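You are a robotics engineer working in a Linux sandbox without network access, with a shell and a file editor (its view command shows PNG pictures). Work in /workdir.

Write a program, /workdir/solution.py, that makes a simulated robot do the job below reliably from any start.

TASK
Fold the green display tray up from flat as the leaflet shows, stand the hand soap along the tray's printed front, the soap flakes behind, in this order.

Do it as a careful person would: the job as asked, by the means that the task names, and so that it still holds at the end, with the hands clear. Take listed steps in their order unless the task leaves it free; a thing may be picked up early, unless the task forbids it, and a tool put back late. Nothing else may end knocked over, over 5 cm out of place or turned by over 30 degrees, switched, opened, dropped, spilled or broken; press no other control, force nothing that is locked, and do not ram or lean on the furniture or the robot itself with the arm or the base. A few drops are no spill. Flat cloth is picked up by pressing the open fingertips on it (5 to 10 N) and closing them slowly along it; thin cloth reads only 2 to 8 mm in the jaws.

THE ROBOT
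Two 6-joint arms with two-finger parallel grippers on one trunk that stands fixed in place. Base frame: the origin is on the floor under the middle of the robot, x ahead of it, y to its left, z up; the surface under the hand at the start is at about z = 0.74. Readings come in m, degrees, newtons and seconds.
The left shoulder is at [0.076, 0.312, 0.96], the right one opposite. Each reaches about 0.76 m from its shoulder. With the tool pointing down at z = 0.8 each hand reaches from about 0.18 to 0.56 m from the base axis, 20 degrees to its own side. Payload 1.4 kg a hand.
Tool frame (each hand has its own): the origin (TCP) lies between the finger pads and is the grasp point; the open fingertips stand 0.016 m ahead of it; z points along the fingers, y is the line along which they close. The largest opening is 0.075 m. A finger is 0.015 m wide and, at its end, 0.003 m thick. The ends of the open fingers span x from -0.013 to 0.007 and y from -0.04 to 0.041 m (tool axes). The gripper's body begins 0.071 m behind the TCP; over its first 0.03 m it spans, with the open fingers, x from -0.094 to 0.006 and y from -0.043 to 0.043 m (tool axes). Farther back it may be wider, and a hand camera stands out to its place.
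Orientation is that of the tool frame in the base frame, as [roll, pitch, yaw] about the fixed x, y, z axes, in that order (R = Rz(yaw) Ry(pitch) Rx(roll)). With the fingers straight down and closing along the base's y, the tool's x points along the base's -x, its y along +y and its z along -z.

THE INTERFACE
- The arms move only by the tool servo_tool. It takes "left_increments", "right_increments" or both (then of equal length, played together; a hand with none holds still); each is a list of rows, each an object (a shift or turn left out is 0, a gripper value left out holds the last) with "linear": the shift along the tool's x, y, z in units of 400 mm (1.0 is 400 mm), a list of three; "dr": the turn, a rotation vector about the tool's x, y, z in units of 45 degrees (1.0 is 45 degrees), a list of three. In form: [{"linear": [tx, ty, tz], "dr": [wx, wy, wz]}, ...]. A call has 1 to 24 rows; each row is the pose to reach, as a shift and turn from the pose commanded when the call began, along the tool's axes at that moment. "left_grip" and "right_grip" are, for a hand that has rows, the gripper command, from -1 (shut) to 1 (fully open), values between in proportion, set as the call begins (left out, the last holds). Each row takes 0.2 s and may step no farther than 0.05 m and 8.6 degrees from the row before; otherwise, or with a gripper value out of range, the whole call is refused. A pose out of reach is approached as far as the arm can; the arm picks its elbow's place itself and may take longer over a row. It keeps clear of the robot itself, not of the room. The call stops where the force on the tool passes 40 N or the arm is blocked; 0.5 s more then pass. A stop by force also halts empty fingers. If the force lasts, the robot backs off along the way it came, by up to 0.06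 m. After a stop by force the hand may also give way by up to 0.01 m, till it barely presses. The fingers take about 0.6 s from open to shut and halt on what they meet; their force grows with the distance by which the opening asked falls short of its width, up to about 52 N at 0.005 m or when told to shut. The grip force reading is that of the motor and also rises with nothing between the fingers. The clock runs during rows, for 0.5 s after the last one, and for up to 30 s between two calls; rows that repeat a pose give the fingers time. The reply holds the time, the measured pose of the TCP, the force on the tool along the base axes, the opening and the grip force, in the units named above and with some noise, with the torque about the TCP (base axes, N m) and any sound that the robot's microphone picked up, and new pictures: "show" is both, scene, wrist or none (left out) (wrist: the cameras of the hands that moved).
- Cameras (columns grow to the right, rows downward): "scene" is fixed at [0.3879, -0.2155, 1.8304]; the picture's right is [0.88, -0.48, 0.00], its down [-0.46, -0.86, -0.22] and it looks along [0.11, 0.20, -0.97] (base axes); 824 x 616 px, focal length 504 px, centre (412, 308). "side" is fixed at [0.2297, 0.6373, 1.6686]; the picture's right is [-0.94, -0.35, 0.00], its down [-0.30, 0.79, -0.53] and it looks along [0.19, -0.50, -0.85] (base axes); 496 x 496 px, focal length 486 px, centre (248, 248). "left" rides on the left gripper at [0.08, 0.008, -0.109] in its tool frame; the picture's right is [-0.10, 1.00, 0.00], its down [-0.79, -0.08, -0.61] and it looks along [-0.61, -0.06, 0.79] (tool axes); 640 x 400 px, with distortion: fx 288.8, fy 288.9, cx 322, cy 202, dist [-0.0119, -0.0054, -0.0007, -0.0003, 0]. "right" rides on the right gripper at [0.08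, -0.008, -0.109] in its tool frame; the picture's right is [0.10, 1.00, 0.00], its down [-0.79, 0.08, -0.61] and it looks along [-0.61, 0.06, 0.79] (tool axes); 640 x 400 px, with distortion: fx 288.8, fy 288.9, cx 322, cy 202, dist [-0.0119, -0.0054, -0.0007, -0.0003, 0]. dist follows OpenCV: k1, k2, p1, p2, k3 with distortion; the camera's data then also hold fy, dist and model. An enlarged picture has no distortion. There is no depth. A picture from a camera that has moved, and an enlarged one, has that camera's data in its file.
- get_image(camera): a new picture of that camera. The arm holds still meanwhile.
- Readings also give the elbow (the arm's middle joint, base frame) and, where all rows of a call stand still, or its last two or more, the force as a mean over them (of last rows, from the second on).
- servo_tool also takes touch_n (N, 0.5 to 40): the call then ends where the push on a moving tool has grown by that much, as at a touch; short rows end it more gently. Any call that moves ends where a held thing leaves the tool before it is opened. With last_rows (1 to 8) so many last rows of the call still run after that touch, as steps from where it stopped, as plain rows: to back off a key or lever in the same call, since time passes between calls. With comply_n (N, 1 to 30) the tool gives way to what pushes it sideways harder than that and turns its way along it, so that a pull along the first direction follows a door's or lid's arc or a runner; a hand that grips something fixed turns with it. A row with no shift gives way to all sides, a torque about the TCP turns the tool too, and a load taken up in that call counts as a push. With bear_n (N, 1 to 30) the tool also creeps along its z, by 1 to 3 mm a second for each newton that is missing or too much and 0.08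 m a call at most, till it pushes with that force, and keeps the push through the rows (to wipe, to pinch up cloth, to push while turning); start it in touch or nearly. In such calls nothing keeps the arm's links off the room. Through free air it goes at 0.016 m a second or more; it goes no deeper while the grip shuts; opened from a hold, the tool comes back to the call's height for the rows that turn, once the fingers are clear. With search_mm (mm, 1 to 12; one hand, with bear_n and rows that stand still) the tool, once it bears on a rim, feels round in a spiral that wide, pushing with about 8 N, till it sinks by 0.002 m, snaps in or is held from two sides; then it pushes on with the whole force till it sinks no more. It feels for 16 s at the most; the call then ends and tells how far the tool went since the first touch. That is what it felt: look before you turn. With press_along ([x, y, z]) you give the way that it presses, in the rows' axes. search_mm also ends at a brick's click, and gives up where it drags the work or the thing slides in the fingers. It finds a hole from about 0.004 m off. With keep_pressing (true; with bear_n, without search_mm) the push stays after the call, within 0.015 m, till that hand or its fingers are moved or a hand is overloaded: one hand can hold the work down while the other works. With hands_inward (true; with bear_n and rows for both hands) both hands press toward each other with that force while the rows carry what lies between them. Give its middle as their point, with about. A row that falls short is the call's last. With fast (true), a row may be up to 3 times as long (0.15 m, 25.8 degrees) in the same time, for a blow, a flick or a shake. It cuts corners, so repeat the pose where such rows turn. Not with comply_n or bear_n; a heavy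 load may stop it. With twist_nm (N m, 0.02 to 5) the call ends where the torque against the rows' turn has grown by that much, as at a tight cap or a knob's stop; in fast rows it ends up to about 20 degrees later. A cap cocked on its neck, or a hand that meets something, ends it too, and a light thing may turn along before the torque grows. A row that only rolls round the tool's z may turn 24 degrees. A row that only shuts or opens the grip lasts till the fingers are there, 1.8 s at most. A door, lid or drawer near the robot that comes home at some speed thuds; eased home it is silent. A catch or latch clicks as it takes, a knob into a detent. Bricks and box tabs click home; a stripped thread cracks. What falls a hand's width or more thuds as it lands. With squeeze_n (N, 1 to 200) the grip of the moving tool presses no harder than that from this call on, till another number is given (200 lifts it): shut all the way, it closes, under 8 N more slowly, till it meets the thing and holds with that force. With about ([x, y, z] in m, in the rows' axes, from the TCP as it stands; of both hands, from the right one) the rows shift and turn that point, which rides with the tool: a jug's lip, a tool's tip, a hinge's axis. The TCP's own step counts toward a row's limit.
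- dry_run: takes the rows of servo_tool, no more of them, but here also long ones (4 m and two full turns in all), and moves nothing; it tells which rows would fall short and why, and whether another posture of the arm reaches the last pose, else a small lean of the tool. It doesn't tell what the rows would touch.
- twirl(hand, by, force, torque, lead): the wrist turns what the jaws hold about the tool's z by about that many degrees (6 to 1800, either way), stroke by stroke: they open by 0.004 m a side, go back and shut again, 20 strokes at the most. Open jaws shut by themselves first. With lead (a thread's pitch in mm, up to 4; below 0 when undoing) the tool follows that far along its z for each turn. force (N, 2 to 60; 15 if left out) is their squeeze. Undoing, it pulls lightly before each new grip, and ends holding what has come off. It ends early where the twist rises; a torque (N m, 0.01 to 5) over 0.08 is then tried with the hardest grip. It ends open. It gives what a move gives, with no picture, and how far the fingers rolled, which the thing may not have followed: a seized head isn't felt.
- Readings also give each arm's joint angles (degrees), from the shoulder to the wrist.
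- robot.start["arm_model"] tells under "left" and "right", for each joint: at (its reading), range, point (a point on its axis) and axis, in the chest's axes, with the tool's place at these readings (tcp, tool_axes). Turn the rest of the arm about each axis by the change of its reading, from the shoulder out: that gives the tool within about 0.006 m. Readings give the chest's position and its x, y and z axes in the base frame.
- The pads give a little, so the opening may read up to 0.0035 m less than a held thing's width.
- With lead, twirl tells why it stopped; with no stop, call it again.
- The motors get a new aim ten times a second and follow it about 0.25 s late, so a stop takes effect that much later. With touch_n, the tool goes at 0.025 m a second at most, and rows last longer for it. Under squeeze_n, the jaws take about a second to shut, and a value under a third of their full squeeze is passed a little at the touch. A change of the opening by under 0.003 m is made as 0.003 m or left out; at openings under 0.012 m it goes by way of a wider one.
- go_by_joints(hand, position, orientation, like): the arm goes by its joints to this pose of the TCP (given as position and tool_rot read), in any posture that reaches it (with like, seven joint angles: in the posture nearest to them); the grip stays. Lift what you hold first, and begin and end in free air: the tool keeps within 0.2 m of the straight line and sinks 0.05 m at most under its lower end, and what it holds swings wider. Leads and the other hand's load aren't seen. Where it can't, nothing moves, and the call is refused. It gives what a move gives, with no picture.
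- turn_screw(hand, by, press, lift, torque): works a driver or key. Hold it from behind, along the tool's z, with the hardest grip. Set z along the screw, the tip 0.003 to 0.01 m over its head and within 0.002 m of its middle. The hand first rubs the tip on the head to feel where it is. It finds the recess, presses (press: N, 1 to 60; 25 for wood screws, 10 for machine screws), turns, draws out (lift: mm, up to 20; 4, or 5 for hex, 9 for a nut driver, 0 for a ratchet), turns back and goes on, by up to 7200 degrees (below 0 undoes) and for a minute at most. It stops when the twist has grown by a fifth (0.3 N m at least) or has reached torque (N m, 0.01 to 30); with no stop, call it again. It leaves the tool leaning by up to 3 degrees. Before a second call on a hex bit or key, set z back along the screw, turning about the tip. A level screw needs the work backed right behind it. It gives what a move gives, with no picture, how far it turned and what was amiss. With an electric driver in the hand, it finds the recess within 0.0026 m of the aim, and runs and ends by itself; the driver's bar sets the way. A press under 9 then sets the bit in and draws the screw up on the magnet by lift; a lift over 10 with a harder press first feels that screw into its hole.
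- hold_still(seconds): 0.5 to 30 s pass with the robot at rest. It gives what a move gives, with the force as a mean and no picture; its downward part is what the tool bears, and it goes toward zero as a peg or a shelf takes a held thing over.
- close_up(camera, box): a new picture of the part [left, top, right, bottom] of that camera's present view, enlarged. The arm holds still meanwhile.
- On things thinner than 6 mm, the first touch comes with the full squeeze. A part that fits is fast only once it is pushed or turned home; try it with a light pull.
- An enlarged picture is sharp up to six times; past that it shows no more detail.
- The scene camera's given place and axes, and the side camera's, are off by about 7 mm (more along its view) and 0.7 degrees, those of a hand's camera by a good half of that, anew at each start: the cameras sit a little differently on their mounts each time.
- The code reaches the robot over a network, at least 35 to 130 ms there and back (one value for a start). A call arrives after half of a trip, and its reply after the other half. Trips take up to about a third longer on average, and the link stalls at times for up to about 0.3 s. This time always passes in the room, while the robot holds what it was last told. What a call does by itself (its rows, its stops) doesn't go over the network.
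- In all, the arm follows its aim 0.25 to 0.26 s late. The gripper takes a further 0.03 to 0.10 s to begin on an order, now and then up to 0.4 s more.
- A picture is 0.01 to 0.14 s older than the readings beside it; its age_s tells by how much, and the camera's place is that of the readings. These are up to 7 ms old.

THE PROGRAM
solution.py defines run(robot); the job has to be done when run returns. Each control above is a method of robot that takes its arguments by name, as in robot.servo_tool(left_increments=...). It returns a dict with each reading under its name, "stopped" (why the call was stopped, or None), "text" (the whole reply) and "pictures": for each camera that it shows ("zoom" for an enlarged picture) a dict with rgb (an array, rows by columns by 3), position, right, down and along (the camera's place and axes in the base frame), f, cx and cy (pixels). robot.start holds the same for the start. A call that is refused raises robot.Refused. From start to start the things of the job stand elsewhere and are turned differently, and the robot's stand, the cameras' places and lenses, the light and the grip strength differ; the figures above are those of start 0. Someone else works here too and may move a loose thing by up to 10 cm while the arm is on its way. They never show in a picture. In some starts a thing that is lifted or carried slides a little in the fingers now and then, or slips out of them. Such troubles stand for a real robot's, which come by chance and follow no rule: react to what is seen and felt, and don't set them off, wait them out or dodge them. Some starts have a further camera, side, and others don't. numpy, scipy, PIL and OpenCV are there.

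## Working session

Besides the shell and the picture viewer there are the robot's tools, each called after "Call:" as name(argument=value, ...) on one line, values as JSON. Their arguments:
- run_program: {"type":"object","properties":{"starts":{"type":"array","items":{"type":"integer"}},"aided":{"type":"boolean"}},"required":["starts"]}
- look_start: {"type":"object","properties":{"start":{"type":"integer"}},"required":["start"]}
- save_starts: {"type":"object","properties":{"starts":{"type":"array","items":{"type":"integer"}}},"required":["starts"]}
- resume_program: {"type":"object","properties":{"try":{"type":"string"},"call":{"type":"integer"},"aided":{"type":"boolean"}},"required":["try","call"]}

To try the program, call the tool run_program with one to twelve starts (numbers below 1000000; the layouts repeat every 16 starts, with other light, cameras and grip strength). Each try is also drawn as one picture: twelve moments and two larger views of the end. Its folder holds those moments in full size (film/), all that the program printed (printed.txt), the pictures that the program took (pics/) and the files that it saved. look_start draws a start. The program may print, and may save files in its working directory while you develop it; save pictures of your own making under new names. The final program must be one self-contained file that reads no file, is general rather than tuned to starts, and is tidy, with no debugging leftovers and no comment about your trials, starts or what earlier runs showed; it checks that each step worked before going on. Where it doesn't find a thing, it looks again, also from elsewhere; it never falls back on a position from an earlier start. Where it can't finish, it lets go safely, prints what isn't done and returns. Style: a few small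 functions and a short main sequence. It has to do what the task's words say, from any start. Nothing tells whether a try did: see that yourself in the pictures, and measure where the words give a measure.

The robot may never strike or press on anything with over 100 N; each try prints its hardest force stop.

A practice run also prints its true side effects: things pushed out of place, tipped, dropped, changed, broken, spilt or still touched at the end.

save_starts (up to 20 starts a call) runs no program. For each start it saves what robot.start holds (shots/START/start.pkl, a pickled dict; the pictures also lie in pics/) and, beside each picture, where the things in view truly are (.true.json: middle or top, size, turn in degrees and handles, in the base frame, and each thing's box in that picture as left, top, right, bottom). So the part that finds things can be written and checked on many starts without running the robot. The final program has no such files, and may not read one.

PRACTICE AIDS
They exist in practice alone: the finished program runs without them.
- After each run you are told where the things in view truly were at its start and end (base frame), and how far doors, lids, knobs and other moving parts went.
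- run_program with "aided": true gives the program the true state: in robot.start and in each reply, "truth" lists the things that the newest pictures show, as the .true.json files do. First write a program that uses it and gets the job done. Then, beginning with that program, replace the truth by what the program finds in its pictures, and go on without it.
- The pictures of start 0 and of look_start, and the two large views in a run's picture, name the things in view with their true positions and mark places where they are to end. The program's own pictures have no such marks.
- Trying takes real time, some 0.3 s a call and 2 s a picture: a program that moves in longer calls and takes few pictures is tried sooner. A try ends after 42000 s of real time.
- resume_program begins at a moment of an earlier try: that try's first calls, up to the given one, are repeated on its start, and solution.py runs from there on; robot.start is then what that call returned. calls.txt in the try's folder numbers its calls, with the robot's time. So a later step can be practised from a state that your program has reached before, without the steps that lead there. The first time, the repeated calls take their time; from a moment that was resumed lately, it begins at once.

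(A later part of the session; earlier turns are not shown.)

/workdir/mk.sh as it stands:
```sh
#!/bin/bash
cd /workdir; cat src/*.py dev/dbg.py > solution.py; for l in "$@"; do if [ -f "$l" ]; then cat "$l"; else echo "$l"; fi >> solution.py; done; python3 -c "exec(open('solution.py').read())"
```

```bash
cd /workdir && ./mk.sh && wc -l src/*.py solution.py && du -sh runs && ls runs
```

```text
   100 src/a_geom.py
    74 src/b_blank.py
   203 src/c_vision.py
   239 src/d_arm.py
   115 src/e_tray.py
   332 src/f_look.py
   253 src/g_boxes.py
   368 src/h_fold.py
    92 src/i_main.py
  1898 solution.py
  3674 total
983M	runs
093_start33
093_start36
093_start37
093_start38
093_start40
093_start42
094_start33
095_start37
096_start48
096_start50
096_start51
096_start55
096_start57
096_start59
096_start60
096_start61
096_start62
096_start63
```

```bash
cd /workdir && cat src/a_geom.py src/b_blank.py src/c_vision.py
```

```text
"""Fold the display tray from its flat blank and stand the soap and the soap flakes in it."""
import contextlib
import copy
import itertools

import cv2
import numpy as np
from scipy.spatial.transform import Rotation

X, Y, Z = np.eye(3)
TABLE = 0.74
SIGNS = (1, -1)


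class Trouble(Exception):
    """A step that cannot be carried out."""


# ---------------------------------------------------------------- geometry

def sind(deg):
    return np.sin(np.radians(deg))


def cosd(deg):
    return np.cos(np.radians(deg))


def wrap(deg, period=360):
    return (deg + period / 2) % period - period / 2


def unit(v):
    return np.asarray(v, float) / np.linalg.norm(v)


def rot(axis, deg):
    return cv2.Rodrigues(np.asarray(axis, float) * np.radians(deg))[0]


def rotvec(R):
    return Rotation.from_matrix(R).as_rotvec()


def pose(R=np.eye(3), p=(0, 0, 0)):
    T = np.eye(4)
    T[:3, :3], T[:3, 3] = R, p
    return T


def on_table(x, y, yaw):
    return pose(rot(Z, yaw), (x, y, TABLE))


def yaw_of(T):
    return np.degrees(np.arctan2(T[1, 0], T[0, 0]))


def inv(T):
    return pose(T[:3, :3].T, -T[:3, :3].T @ T[:3, 3])


def apply(T, points):
    return np.asarray(points, float) @ T[:3, :3].T + T[:3, 3]


def raised(T, dz):
    return pose(T[:3, :3], T[:3, 3] + dz * Z)


def nudged(T, x):
    """A pose shifted by x[:3] and turned in place by x[3:] degrees."""
    return pose(rot(x[3:], 1) @ T[:3, :3], T[:3, 3] + x[:3])


def blend(A, B, s):
    turn = cv2.Rodrigues(rotvec(A[:3, :3].T @ B[:3, :3]) * s)[0]
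    return pose(A[:3, :3] @ turn, A[:3, 3] + (B[:3, 3] - A[:3, 3]) * s)


def apart(A, B):
    """Distance in metres and in degrees between two poses."""
    return np.array([np.linalg.norm(A[:3, 3] - B[:3, 3]),
                     np.degrees(np.linalg.norm(rotvec(A[:3, :3].T @ B[:3, :3])))])


def cuboid(*spans):
    return np.array(list(itertools.product(*spans)), float)


def gaps(points, thing):
    """How far these points lie outside the box round a thing."""
    corners, points = apply(inv(thing.T), thing.corners()), apply(inv(thing.T), points)
    return np.linalg.norm(points - np.clip(points, corners.min(0), corners.max(0)), axis=-1)


def clearance(parts, things):
    """The least gap between some convex parts and some things."""
    points = np.vstack([(part[:, None] + part).reshape(-1, 3) / 2 for part in parts])
    return min(gaps(points, thing).min() for thing in things)


# ---------------------------------------------------------------- the blank
# Tray frame: origin on the table under the floor's middle, x across the tray, y along it.
# A flap is named by its kind and by the signs of the sides that it lies on.

CARD = 0.003
HALF_WIDTH, HALF_LENGTH, WALL = 0.0615, 0.1084, 0.052
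EAR_HINGE, TOP_HINGE, INNER_HINGE, FLAP_END = 0.105, 0.1613, 0.1681, 0.2184


def rectangle(x0, x1, y0, y1):
    return np.array([(x0, y0), (x1, y0), (x1, y1), (x0, y1)], float)


def blank_panels():
    """Each panel's parent, hinge point, hinge axis and outline, as they lie flat."""
    panels = {'floor': (None, None, None, rectangle(-HALF_WIDTH, HALF_WIDTH, -HALF_LENGTH, HALF_LENGTH))}
    ear = np.array([(112, 105), (109.7, 136), (96.3, 161.5), (67, 161.5), (64, 158), (64, 105)]) / 1000
    inner = np.array([(-0.0587, INNER_HINGE), (0.0587, INNER_HINGE), (0.0558, FLAP_END), (-0.0558, FLAP_END)])
    for s in SIGNS:
        panels['wall', s] = ('floor', s * HALF_WIDTH * X, -s * Y,
                             rectangle(HALF_WIDTH, HALF_WIDTH + WALL, -0.1054, 0.1054) * (s, 1))
    for e in SIGNS:
        for s in SIGNS:
            panels['ear', s, e] = (('wall', s), e * EAR_HINGE * Y, e * X, ear * (s, e))
        panels['outer', e] = ('floor', e * HALF_LENGTH * Y, e * X,
                              rectangle(-0.0628, 0.0628, HALF_LENGTH, TOP_HINGE) * (1, e))
        panels['top', e] = (('outer', e), e * TOP_HINGE * Y, e * X,
                            rectangle(-0.0587, 0.0587, TOP_HINGE, INNER_HINGE) * (1, e))
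        panels['inner', e] = (('top', e), e * INNER_HINGE * Y, e * X, inner * (1, e))
    return panels


PANELS = blank_panels()
FLAPS = list(PANELS)[1:]
SLOTS = [rectangle(0.0195, 0.045, 0.0992, 0.1037) * (s, e) for s in SIGNS for e in SIGNS]


def panel_poses(angles):
    """Where each panel's middle plane stands in the tray frame, given the angles of the flaps."""
    poses = {'floor': pose(p=CARD / 2 * Z)}
    for name, angle in zip(FLAPS, angles):
        parent, point, axis, _ = PANELS[name]
        R = rot(axis, angle)
        poses[name] = poses[parent] @ pose(R, point - R @ point)
    return np.array(list(poses.values()))


def inside(outline, points):
    """Which of the plane points lie in a convex outline."""
    along = np.roll(outline, -1, 0) - outline
    d = points[:, None] - outline
    cross = along[:, 0] * d[..., 1] - along[:, 1] * d[..., 0]
    return (cross >= 0).all(1) | (cross <= 0).all(1)


def rim(outline, outward=1):
    """Rows of x, y and the outward direction, every 4 mm along an outline."""
    rows = []
    for a, b in zip(outline, np.roll(outline, -1, 0)):
        n = max(1, round(np.linalg.norm(b - a) / 0.004))
        out = unit([b[1] - a[1], a[0] - b[0]])
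        out *= outward * np.sign(out @ (a - outline.mean(0)))
        rows += [np.r_[a + (b - a) * (k + 0.5) / n, out] for k in range(n)]
    return rows


OUTLINES = [panel[3] for panel in PANELS.values()]
CORNERS = np.array([np.pad(np.pad(outline, ((0, 6 - len(outline)), (0, 0)), 'edge'), ((0, 0), (0, 1)))
                    for outline in OUTLINES])
RIMS = [(k, row) for k, outline in enumerate(OUTLINES) for row in rim(outline)]
RIMS += [(0, row) for slot in SLOTS for row in rim(slot, -1)]
RIM_PANEL, RIM = map(np.array, zip(*RIMS))


# ---------------------------------------------------------------- pictures

def camera_pose(data):
    U, _, Vt = np.linalg.svd(np.c_[data['right'], data['down'], data['along']])
    return pose(U @ Vt, data['position'])


def table_colour(pixels, tints):
    """The colour of the grey table among these pixels; `tints` gathers what their camera has shown it as."""
    pixels = pixels[pixels.max(1) > 60]
    tint = pixels / pixels.mean(1, keepdims=True)
    greyish = (np.abs(tint[:, 0] - tint[:, 2]) < 0.38) & (np.abs(tint[:, 1] - 1) < 0.1)
    if greyish.sum() > 100:
        tints.append(np.median(tint[greyish], 0))
    usual = np.median(tints or [np.ones(3)], 0)
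    grey = pixels[np.abs(tint - usual).max(1) < 0.05]
    return np.median(grey, 0) if len(grey) > 100 else 128 * usual


class Picture:
    """A picture with its lens, its camera's pose and masks of the colours that matter."""

    def __init__(self, data, tints):
        given = camera_pose(data)
        self.stand, self.nudge = lambda: given, np.zeros(6)
        self.f = np.array([data['f'], data.get('fy', data['f'])])
        self.centre = np.array([data['cx'], data['cy']]) - 0.5
        self.dist = np.array(data.get('dist', np.zeros(5)), float)
        rgb = np.asarray(data['rgb'], np.float32)
        few = rgb[::4, ::4].reshape(-1, 3)
        r, g, b = cv2.split(cv2.GaussianBlur(rgb / np.float32(table_colour(few, tints)), (0, 0), 0.7))
        self.light = (r + g + b) / 3
        green = (2 * g - r - b) / (r + g + b + 0.25)
        warm = (r - b) / (r + g + b + 0.25) + 0.025 * (self.light - 1)
        rough = cv2.morphologyEx(self.light, cv2.MORPH_GRADIENT, np.ones((3, 3))) > 0.1 * self.light
        self.levels = {'tray': 2 * g - r - b, 'soap': warm - 2 * np.maximum(green - 0.02, 0),
                       'flakes': -warm - np.maximum(green - 0.02, 0)}
        self.masks = {'tray': g - np.maximum(r, b) > 0.11 * (g + 0.06),
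                      'soap': (warm > 0.025) & (green < 0.04) & (self.light > 0.3),
                      'flakes': (warm < np.where(self.light > 0.55, -0.028, -0.09)) & (green < 0.06),
                      'table': (np.hypot(warm, green) < 0.04) & (self.light > 0.5) & ~rough}
        self.blocked, self.dazzled = np.zeros(g.shape, np.float32), (few.min(1) > 240).mean() > 0.1
        self.glare = rgb.max(2) > 250

    @property
    def T(self):
        return nudged(self.stand(), self.nudge)

    def project(self, points):
        """Pixels of points given in the camera's frame."""
        xy = points[..., :2] / np.maximum(points[..., 2:], 0.005)
        x, y = np.clip(xy[..., 0], -2, 2), np.clip(xy[..., 1], -2, 2)
        r2 = np.minimum(x * x + y * y, 2.5)
        k1, k2, p1, p2, k3 = self.dist
        tangential = np.stack([2 * p1 * x * y + p2 * (r2 + 2 * x * x), p1 * (r2 + 2 * y * y) + 2 * p2 * x * y], -1)
        return (xy * (1 + r2 * (k1 + r2 * (k2 + r2 * k3)))[..., None] + tangential) * self.f + self.centre

    def pixels(self, points):
        """Pixels of points given in the base frame."""
        return self.project(apply(inv(self.T), points))

    def rays(self, pixels):
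        """Directions in the camera's frame that the pixels look along."""
        rays = np.c_[(pixels - self.centre) / self.f, np.ones(len(pixels))]
        for _ in range(3):
            rays[:, :2] -= (self.project(rays) - pixels) / self.f
        return rays

    def without(self, parts):
        """A copy in which whatever lies behind these convex parts counts as hidden."""
        picture = copy.copy(self)
        picture.blocked = self.blocked.copy()
        for part in parts:
            part = apply(inv(self.T), part)
            if (part[:, 2] > 0.01).sum() > 2:
                hull = cv2.convexHull(self.project(part[part[:, 2] > 0.01]).astype(np.int32))
                cv2.fillConvexPoly(picture.blocked, hull, 1)
        return picture

    def washed_out(self, kind):
        """Where the picture is too bright to tell whether a pale box is there."""
        return self.glare & ~self.masks[kind] & (kind in SIZES)

    def shows(self, kind, points):
        """How much of a colour shows at these points: 0 to 1, or NaN where that cannot be seen."""
        pixels = self.pixels(points)
        shown = sample(self.masks[kind], pixels)
        return np.where(sample(self.blocked + self.washed_out(kind), pixels, 1.0) > 0.01, np.nan, shown)


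def sample(image, pixels, border=0.0):
    grid = pixels.astype(np.float32).reshape(len(pixels), -1, 2)
    values = cv2.remap(image.astype(np.float32), grid[..., 0], grid[..., 1], cv2.INTER_LINEAR, borderValue=border)
    return values.reshape(pixels.shape[:-1])


def find_steps(picture, kind, pixels, normals, reach):
    """How far along each normal a colour ends (NaN where it doesn't), and which of the pixels are in view."""
    offsets = np.arange(-reach - 3, reach + 3.1, 0.5)
    lines = pixels[:, None] + normals[:, None] * offsets[:, None]
    level, mask = sample(picture.levels[kind], lines), sample(picture.masks[kind], lines)
    hidden = sample(picture.blocked, lines, 1.0) > 0.01
    drop = level[:, 3:-9] + level[:, 4:-8] - level[:, 8:-4] - level[:, 9:-3]
    valid = (mask[:, :-12] > 0.9) & (np.minimum(mask[:, 10:-2], mask[:, 12:]) < 0.1)
    valid &= ~(hidden[:, :-12] | hidden[:, 6:-6] | hidden[:, 12:])
    washed = sample(picture.washed_out(kind), pixels - 3 * normals) > 0.5
    in_view, offsets = ~hidden[:, np.abs(offsets + 1) < 4].any(1) & (valid.any(1) | ~washed), offsets[6:-6]
    score = np.where(valid, drop, 0) * (1 - 0.5 * np.abs(offsets) / reach)
    near = np.clip(score.argmax(1), 2, len(offsets) - 3)[:, None] + np.arange(-2, 3)
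    weight = np.maximum(np.take_along_axis(drop, near, 1), 1e-6) ** 2
    found = (weight * offsets[near]).sum(1) / weight.sum(1)
    return np.where((score.max(1) > 0) & in_view, found, np.nan), in_view


def match(picture, thing, reach):
    """A function that gives by how many pixels a thing's outline misses the edges found near it now."""
    points, normals = thing.outline(picture)
    if not len(normals):
        return lambda: np.zeros(0), 0
    pixels = picture.pixels(points())
    found, in_view = find_steps(picture, thing.kind, pixels, normals, reach)
    seen = pixels + normals * found[:, None]
    return lambda: ((picture.pixels(points()) - seen) * normals).sum(1)[np.isfinite(found)], in_view.sum()


class Unknowns:
    """Arrays that a fit may change in place, each with the spread by which it may be off (0 where it is known)."""

    def __init__(self, *pairs):
        self.slots = [(array, k, spread) for array, spreads in pairs
                      for k, spread in enumerate(np.broadcast_to(spreads, len(array))) if spread]
        self.start = [array[k] for array, k, _ in self.slots]
        self.x = np.zeros(len(self.slots))

    def set(self, x):
        """Put each one x spreads from where it started."""
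        for (array, k, spread), start, value in zip(self.slots, self.start, x):
            array[k] = start + spread * value


def fit(sightings, unknowns, reaches):
    """Fit the outlines of (picture, thing) pairs to the edges seen; tells what share of them then matches."""
    x = unknowns.x

    def errors(x):
        unknowns.set(x)
        return np.concatenate([error() for error, _ in matches])

    for reach in reaches:
        matches = [match(picture, thing, reach) for picture, thing in sightings]
        for _ in range(3):
            r = errors(x)
            J = np.stack([errors(x + d) - r for d in np.eye(len(x)) * 1e-3], 1) * 1e3
            scale = max(0.8, reach / 3)
            w = 1 / (1 + (r / scale) ** 2) ** 2 / (1.5 + scale / 4) ** 2
            x -= np.linalg.solve(J.T @ (J * w[:, None]) + np.eye(len(x)), J.T @ (w * r) + x)
        unknowns.set(x)
    return (np.abs(errors(x)) < reaches[-1] / 2).sum() / max(sum(expected for _, expected in matches), 30)


def search(thing, pictures, unknowns):
    """Change the unknowns, in ever finer steps, so that a thing's faces cover its colour best."""
    votes = [(2 * picture.masks[thing.kind] - 1.0) * (1 - picture.blocked) * ~picture.washed_out(thing.kind)
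             for picture in pictures]
    votes = [cv2.resize(vote, None, fx=0.25, fy=0.25, interpolation=cv2.INTER_AREA) for vote in votes]

    def cover(x):
        unknowns.set(x)
        faces, total = thing.faces(), -2 * x @ x
        for picture, vote in zip(pictures, votes):
            canvas = np.zeros(vote.shape, np.uint8)
            for face in picture.pixels(faces):
                cv2.fillConvexPoly(canvas, (face * 4 - 6).astype(np.int32), 1, shift=4)
            total += vote[canvas > 0].sum()
        return total

    x = unknowns.x
    best = cover(x)
    for step in (1, 0.5, 0.25, 0.12, 0.06):
        while True:
            before = best
            for d in np.r_[np.eye(len(x)), -np.eye(len(x))] * step:
                score = cover(x + d)
                if score > best:
                    best, x[:] = score, x + d
            if best == before:
                break
    return cover(x)


def chain_outline(picture, corners, path, count):
    """Points and pixel normals along edges (pairs of indices into corners()) that run clockwise in the picture."""
    first, second = np.repeat(path, count, 0).T
    share = np.tile((np.arange(count) + 0.5) / count, len(path))[:, None]
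    along = picture.pixels(corners()[second]) - picture.pixels(corners()[first])
    normals = along[:, ::-1] * (1, -1) / (np.linalg.norm(along, axis=1, keepdims=True) + 1e-9)

    def points():
        at = corners()
        return at[first] * (1 - share) + at[second] * share
    return points, normals
```

```bash
cd /workdir && rm -rf runs/093* runs/094* runs/095* && rm -rf runs/*/pics && for s in 48 50 51 55 57 59 60; do rm -f runs/096_start$s/c*.png; done; du -sh runs; cat src/d_arm.py src/e_tray.py
```

```text
332M	runs


# ---------------------------------------------------------------- the arms

DOWN = np.diag([-1.0, 1.0, -1.0])
OPEN, TIP = 0.075, 0.016
CLEAR = 0.19    # height of the tool over the table at which it passes over the boxes
JOINTS = [0, 1, 3, 4, 5, 6]
NEUTRAL, ASIDE = np.array([(0.0, 20, 82, 78, 90, 0), (-75, 20, 82, 78, 90, 0)])
STIFFNESS = np.radians([70, 70, 70, 10, 10, 10])    # N m for each degree that a joint trails its command
SLACK = np.array([0.3, 1.15, 0.75, 0.7, 0.8, 0.8])  # degrees by which friction holds a joint back


def hand_parts(width):
    """Convex parts of the hand, as points in the tool frame: the two fingers, the body, the camera and the wrist."""
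    finger = np.array([(6, 0, 16), (6, 4, 16), (-9, 0, 16), (-9, 4, 16), (-22, 0, 0), (-22, 7, 0), (6, 27, -52),
                       (6, 0, -72), (6, 27, -72), (-60, 0, -45), (-94, 0, -58), (-94, 24, -72)]) / 1000
    blocks = [cuboid((-94, 12), (-45, 45), (-62, -105)), cuboid((55, 105), (-28, 28), (-95, -135)),
              cuboid((-85, 5), (-42, 42), (-105, -225))]
    return [(finger + width / 2 * Y) * (1, s, 1) for s in SIGNS] + [block / 1000 for block in blocks]


class Arm:
    """One arm. Poses are true ones: `offset` holds what the joints' readings are off by, as last seen."""

    contact = TIP * Z   # where on the tool it pushes

    def __init__(self, robot, side):
        name = 'left' if side > 0 else 'right'
        self.robot, self.name, self.side = robot, name, side
        model = robot.start['arm_model'][name]
        chest = pose(np.array(robot.start['chest axes']).T, robot.start['chest position'])
        self.zero, self.limits = np.array(model['at'])[JOINTS], np.array(model['range'])[JOINTS]
        self.limits[2, 0] = 20  # the elbow is never straighter
        self.points = apply(chest, np.array(model['point'])[JOINTS])
        self.axes = np.array([unit(a) for a in np.array(model['axis'])[JOINTS] @ chest[:3, :3].T])
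        U, _, Vt = np.linalg.svd(np.array(model['tool_axes']).T)
        self.tool = chest @ pose(U @ Vt, model['tcp'])
        self.offset, self.usual_offset, self.slack = np.zeros(6), np.zeros(6), np.array([SLACK, SLACK])
        self.read(robot.start)
        self.mount = inv(self.chain(self.reading)[0]) @ camera_pose(robot.start['pictures'][name])
        self.mount_error, self.tints = np.zeros(6), []
        self.load, self.clicks, self.slips = 0, 0, 0
        self.forget_command()

    # kinematics

    def chain(self, q):
        """The tool's pose and the joints' points and axes at these joint angles."""
        T, points, axes = np.eye(4), [], []
        for point, axis, turn in zip(self.points, self.axes, q - self.zero):
            points.append(T[:3, :3] @ point + T[:3, 3])
            axes.append(T[:3, :3] @ axis)
            R = rot(axis, turn)
            T = T @ pose(R, point - R @ point)
        return T @ self.tool, np.array(points), np.array(axes)

    def solve(self, T, q, rounds=40, margin=1.0, lever=0.2):
        """Joint angles near q for a tool pose, and the distance by which they miss it (turns count by `lever`)."""
        low, high = self.limits[:, 0] + margin, self.limits[:, 1] - margin
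        for _ in range(rounds):
            at, points, axes = self.chain(q)
            error = np.r_[T[:3, 3] - at[:3, 3], lever * cv2.Rodrigues(T[:3, :3] @ at[:3, :3].T)[0].ravel()]
            J = np.r_[np.cross(axes, at[:3, 3] - points).T, lever * axes.T]
            for _ in range(2):
                step = np.degrees(J.T @ np.linalg.solve(J @ J.T + 1e-4 * np.eye(6), error))
                J = J * ~((q <= low) & (step < 0) | (q >= high) & (step > 0))
            if np.abs(step).max() < 0.005:
                break
            q = np.clip(q + step * min(1, 25 / np.abs(step).max()), low, high)
        return q, np.linalg.norm(error)

    def posture(self, T, **options):
        return self.solve(T, NEUTRAL, 80, margin=(3, 3, 13, 3, 3, 3), **options)

    def parts(self, q=None, width=None):
        """Convex parts of the hand, the wrist's motor, the forearm and the upper arm, where they are or would be."""
        T, points, axes = self.chain(self.q if q is None else q)
        motor = apply(pose(np.c_[axes[4], axes[3], np.cross(axes[4], axes[3])], points[4]),
                      cuboid((0, 0.055 * self.side), (-0.031, 0.031), (-0.031, 0.031)))
        links = [(points[k:k + 2, None] + cuboid(*[(-0.035, 0.035)] * 3)).reshape(-1, 3) for k in (2, 1)]
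        return [apply(T, part) for part in hand_parts(width or self.width)] + [motor] + links

    @property
    def q(self):
        return self.reading + self.offset

    @property
    def T(self):
        return self.chain(self.q)[0]

    @property
    def target(self):
        return self.chain(self.aim + self.offset)[0]

    @property
    def lag(self):
        return apply(self.T, TIP * Z) - apply(self.target, TIP * Z)

    # commands

    def read(self, reply):
        turn = Rotation.from_euler('xyz', reply[self.name + '_tool_rot'], degrees=True).as_matrix()
        angles = np.array(reply[self.name + '_joint angles'])[JOINTS]
        self.reading = self.solve(pose(turn, reply[self.name + '_position']), angles, margin=-3)[0]
        self.width = reply[self.name + '_grip_width']
        self.force = np.array(reply[self.name + '_contact_force'])
        self.reply = reply

    def forget_command(self):
        self.aim, self.commanded = self.reading, self.chain(self.reading)[0]
        self.heading, self.push = np.zeros(6), np.zeros(3)

    def get_in_step(self):
        """In free air, give the arm a known commanded pose, which the rows are relative to."""
        T = self.chain(self.reading)[0]
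        self.read(self.robot.go_by_joints(
            hand=self.name, position=T[:3, 3].tolist(), like=np.insert(self.reading, 2, 0).tolist(),
            orientation=Rotation.from_matrix(T[:3, :3]).as_euler('xyz', degrees=True).tolist()))
        self.forget_command()
        self.commanded = T

    def push_again(self, reply):
        """A stop of either arm slackens both: go on pushing as before."""
        T, push = self.target, self.push
        self.read(reply)
        self.forget_command()
        if push.any():
            self.glide((T, push))

    def command(self, q, push):
        """The pose to command so that the soft arm comes to joint angles q and pushes with this force."""
        aim = q - self.offset
        self.heading = np.clip(self.heading + (aim - self.aim) / 0.1, -1, 1)
        self.aim, self.push = aim, push
        T, points, axes = self.chain(aim)
        torque = np.cross(axes, apply(T, self.contact) - points) @ (push + self.load * Z)
        lead = aim + np.where(self.heading > 0, *self.slack) * self.heading + torque / STIFFNESS
        return self.chain(np.clip(lead, self.limits[:, 0] + 0.3, self.limits[:, 1] - 0.3))[0]

    def play(self, steps, hold=1, grip=None, **options):
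        """Run through (joint angles, push) steps, and stay at the last for `hold` rows."""
        rows = [self.commanded]
        for T in [self.command(q, push) for q, push in steps]:
            n = int(np.ceil((apart(rows[-1], T) / (0.048, 8.3)).max() + 1e-9))
            rows += [blend(rows[-1], T, (k + 1) / n) for k in range(n)]
        rows = rows[1:] + rows[-1:] * hold
        if grip is not None:
            options[self.name + '_grip'] = float(np.clip(2 * grip / OPEN - 1, -1, 1))
        for k in range(0, len(rows), 24):
            shifts = [inv(self.commanded) @ T for T in rows[k:k + 24]]
            options[self.name + '_increments'] = [
                {'linear': (D[:3, 3] / 0.4).tolist(), 'dr': (np.degrees(rotvec(D[:3, :3])) / 45).tolist()}
                for D in shifts]
            self.read(self.robot.servo_tool(**options))
            self.clicks += str(self.reply.get('heard')).count('click')
            if self.reply['stopped']:
                return self.stopped(steps, hold, options)
            if 'out of reach' in self.reply['text']:
                note('SHORT', self.name, [l[50:200] for l in self.reply['text'].split('\n') if 'out of reach' in l])
                self.get_in_step()
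                raise Trouble(f'the {self.name} arm fell short of a pose')
            self.commanded = rows[k:k + 24][-1]

    def stopped(self, steps, hold, options):
        """Go on where a stop only tells that the card has moved in the jaws."""
        why = self.reply['stopped']
        note('STOP', why[:110])
        self.forget_command()
        self.other.push_again(self.reply)
        if self.load or 'left the tool' not in why:
            raise Trouble(why)
        done = np.argmin([np.abs(q - self.q).sum() for q, _ in steps])
        self.play(steps[done:], hold, **options)

    def glide(self, *stops, push=None, pace=(0.02, 6), **options):
        """Move the tool in straight lines through poses, or (pose, push) pairs; with none, stay in place."""
        q, T0, push0, steps = self.aim + self.offset, self.target, self.push, []
        for stop in stops or [self.target]:
            T, push1 = stop if isinstance(stop, tuple) else (stop, push0 if push is None else push)
            push1 = np.zeros(3) + push1
            n = int(np.ceil(max((apart(T0, T) / pace).max(), np.linalg.norm(push1 - push0) / 4, 0.1) - 1e-6))
            for k in range(1, n + 1):
                q, miss = self.solve(blend(T0, T, k / n), q)
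                if miss > 0.004:
                    raise Trouble(f'the {self.name} arm cannot reach that far')
                steps.append((q, push0 + (push1 - push0) * k / n))
            T0, push0 = T, push1
        self.play(steps, **options)

    def swing(self, *postures, **options):
        """Move by the joints."""
        start, steps = self.aim + self.offset, []
        for q in postures:
            n = 1 + int(np.abs(q - start).max() / 7)
            steps += [(start + (q - start) * k / n, np.zeros(3)) for k in range(1, n + 1)]
            start = q
        self.play(steps, **options)

    def lifted(self, q, height):
        """Postures that take the tool straight up to a height, tilting it where it cannot keep its direction."""
        T = self.chain(q)[0]
        postures = [q]
        for z in np.linspace(T[2, 3], max(T[2, 3], TABLE + height), 5)[1:]:
            postures.append(self.solve(raised(T, z - T[2, 3]), postures[-1], lever=0.03, margin=3)[0])
        return postures

    def travel(self, q, height=CLEAR, **options):
        """Go up, over everything on the table and down to a posture."""
        up, down = self.lifted(self.aim + self.offset, height), self.lifted(q, height)[::-1]
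        over = [self.lifted(up[-1] + (down[0] - up[-1]) * s, height)[-1] for s in (0.25, 0.5, 0.75)]
        self.swing(*up[1:], *over, *down, **options)

    def go(self, T, height=CLEAR, **options):
        self.travel(self.posture(T, lever=0.05)[0], height, **options)

    def settle(self, T=None, within=0.001):
        """Take out what the tool, in free air, stands off its target by."""
        if T is not None:
            self.glide(T)
        for _ in range(3):
            lag = self.aim - self.reading
            self.slack += 0.6 * np.clip(lag, -0.6, 0.6) * [1 * (self.heading > 0.9), -1 * (self.heading < -0.9)]
            self.slack = np.clip(self.slack, 0.3 * SLACK, 1.8 * SLACK)
            if np.linalg.norm(self.lag) < within:
                break
            self.heading = np.where(np.abs(lag) > 0.2 * SLACK, np.sign(lag), self.heading)
            self.glide(hold=0)

    # its camera

    @property
    def eye(self):
        return nudged(self.mount, self.mount_error)

    def picture(self):
        picture, reading = Picture(self.robot.get_image(camera=self.name)['pictures'][self.name], self.tints), self.reading
        picture.stand, picture.width = lambda: self.chain(reading + self.offset)[0] @ self.eye, self.width
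        return picture


# ---------------------------------------------------------------- the things

class Tray:
    """Where the tray was seen (x, y, yaw), its hinge angles, and the angles that the last work should have left."""

    kind = 'tray'

    def __init__(self, place):
        self.place, self.angles = np.array(place, float), np.zeros(len(FLAPS))
        self.hoped, self.front, self.clicks, self.pressed = {}, None, {}, set()

    @property
    def T(self):
        return on_table(*self.place)

    def __getitem__(self, flap):
        return self.angles[FLAPS.index(flap)]

    def faces(self):
        return np.array([apply(P, corners) for P, corners in zip(self.T @ panel_poses(self.angles), CORNERS)])

    def corners(self):
        return self.faces().reshape(-1, 3)

    def outline(self, picture):
        """The rim points of the green faces that show against something else, and their pixel normals."""
        poses = inv(picture.T) @ self.T @ panel_poses(self.angles)
        facing = -np.sign((poses[:, :3, 2] * poses[:, :3, 3]).sum(1)) * CARD / 2
        flat = np.c_[RIM[:, :2], facing[RIM_PANEL], np.ones(len(RIM))]

        def seen(shift):
            return np.einsum('nij,nj->ni', poses[RIM_PANEL, :3], flat + np.c_[shift, np.zeros((len(RIM), 2))])

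        def green(pixels):
            rays, hit = picture.rays(pixels), np.zeros(len(pixels), bool)
            for k, (P, corners) in enumerate(zip(poses, CORNERS)):
                eye, local = inv(P)[:3, 3], rays @ P[:3, :3]
                depth = (facing[k] - eye[2]) / (local[:, 2] + 1e-12)
                at = eye[:2] + depth[:, None] * local[:, :2]
                holes = [inside(slot, at) for slot in SLOTS] if k == 0 else [False]
                hit |= inside(corners[:, :2], at) & (depth > 0) & ~np.any(holes, 0)
            return hit

        out = 1e-4 * RIM[:, 2:]
        pixels = picture.project(seen(0 * out))
        normals = (picture.project(seen(out[:, ::-1] * (1, -1))) - pixels)[:, ::-1] * (1, -1)
        normals /= np.linalg.norm(normals, axis=1, keepdims=True) + 1e-12
        normals *= np.sign(((picture.project(seen(out)) - pixels) * normals).sum(1))[:, None]
        keep = ((seen(0 * out)[:, 2] > 0.03) & ~green(pixels + normals) & ~green(pixels + 3 * normals)
                & green(pixels - 3 * normals))
        return lambda: np.einsum('nij,nj->ni', (self.T @ panel_poses(self.angles))[RIM_PANEL[keep], :3],
                                 flat[keep]), normals[keep]


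SIZES = {'soap': np.array([0.062, 0.052, 0.080]), 'flakes': np.array([0.094, 0.056, 0.125])}
COUNTS = {'soap': 3, 'flakes': 2}


class Box:
    """A box's kind and the pose of its middle, which rides with its holder: a hand, the tray or nothing."""

    def __init__(self, kind, T):
        self.kind, self.size = kind, SIZES[kind]
        self.holder, self.base, self.shift = None, T, np.zeros(6)

    @property
    def local(self):
        return nudged(self.base, self.shift)

    @property
    def T(self):
        return self.holder.T @ self.local if self.holder else self.local

    def give_to(self, holder, T=None):
        T = self.T if T is None else T
        self.holder, self.base, self.shift = holder, inv(holder.T) @ T if holder else T, np.zeros(6)

    def corners(self):
        return apply(self.T, cuboid(*[(-0.5, 0.5)] * 3) * self.size)

    def faces(self):
        return self.corners()[[(0, 1, 3, 2), (4, 5, 7, 6), (0, 1, 5, 4), (2, 3, 7, 6), (0, 2, 6, 4), (1, 3, 7, 5)],]

    def outline(self, picture):
        hull = cv2.convexHull(picture.pixels(self.corners()).astype(np.float32), returnPoints=False).ravel()
        return chain_outline(picture, self.corners, np.c_[hull, np.roll(hull, -1)], 14)


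def standing(kind, x, y, yaw):
    return raised(on_table(x, y, yaw), SIZES[kind][2] / 2)


class Fingers:
    """The outline of a hand's fingers, which shows where its camera truly sits."""

    kind = 'fingers'
    PROFILE = np.array([(5, 22.8, -46), (5, 15.5, -28.7), (5, 8.3, -11.4), (5, 5.9, 2.1), (5, 3.5, 15.7),
                        (5, 0.6, 15.7), (-7.5, 0.9, 16), (-21.1, 0.9, 0), (-33.8, 0.9, -20)]) / 1000

    def __init__(self, arm):
        self.arm = arm

    def outline(self, picture):
        corners = np.vstack([(self.PROFILE + picture.width / 2 * Y) * (1, s, 1) for s in SIGNS])
        n = len(self.PROFILE)
        path = [(k + 1, k) for k in range(n - 1)] + [(n + k, n + k + 1) for k in range(n - 1)]

        def placed():
            return apply(picture.T @ inv(self.arm.eye), corners)

        finger = np.median(sample(picture.light, picture.pixels(placed()[[1, n + 1]] * 0.6 + placed()[[8, n + 8]] * 0.4)))
        picture.levels[self.kind], picture.masks[self.kind] = -picture.light, picture.light < 1.4 * finger + 0.08
        return chain_outline(picture, placed, path, 6)
```

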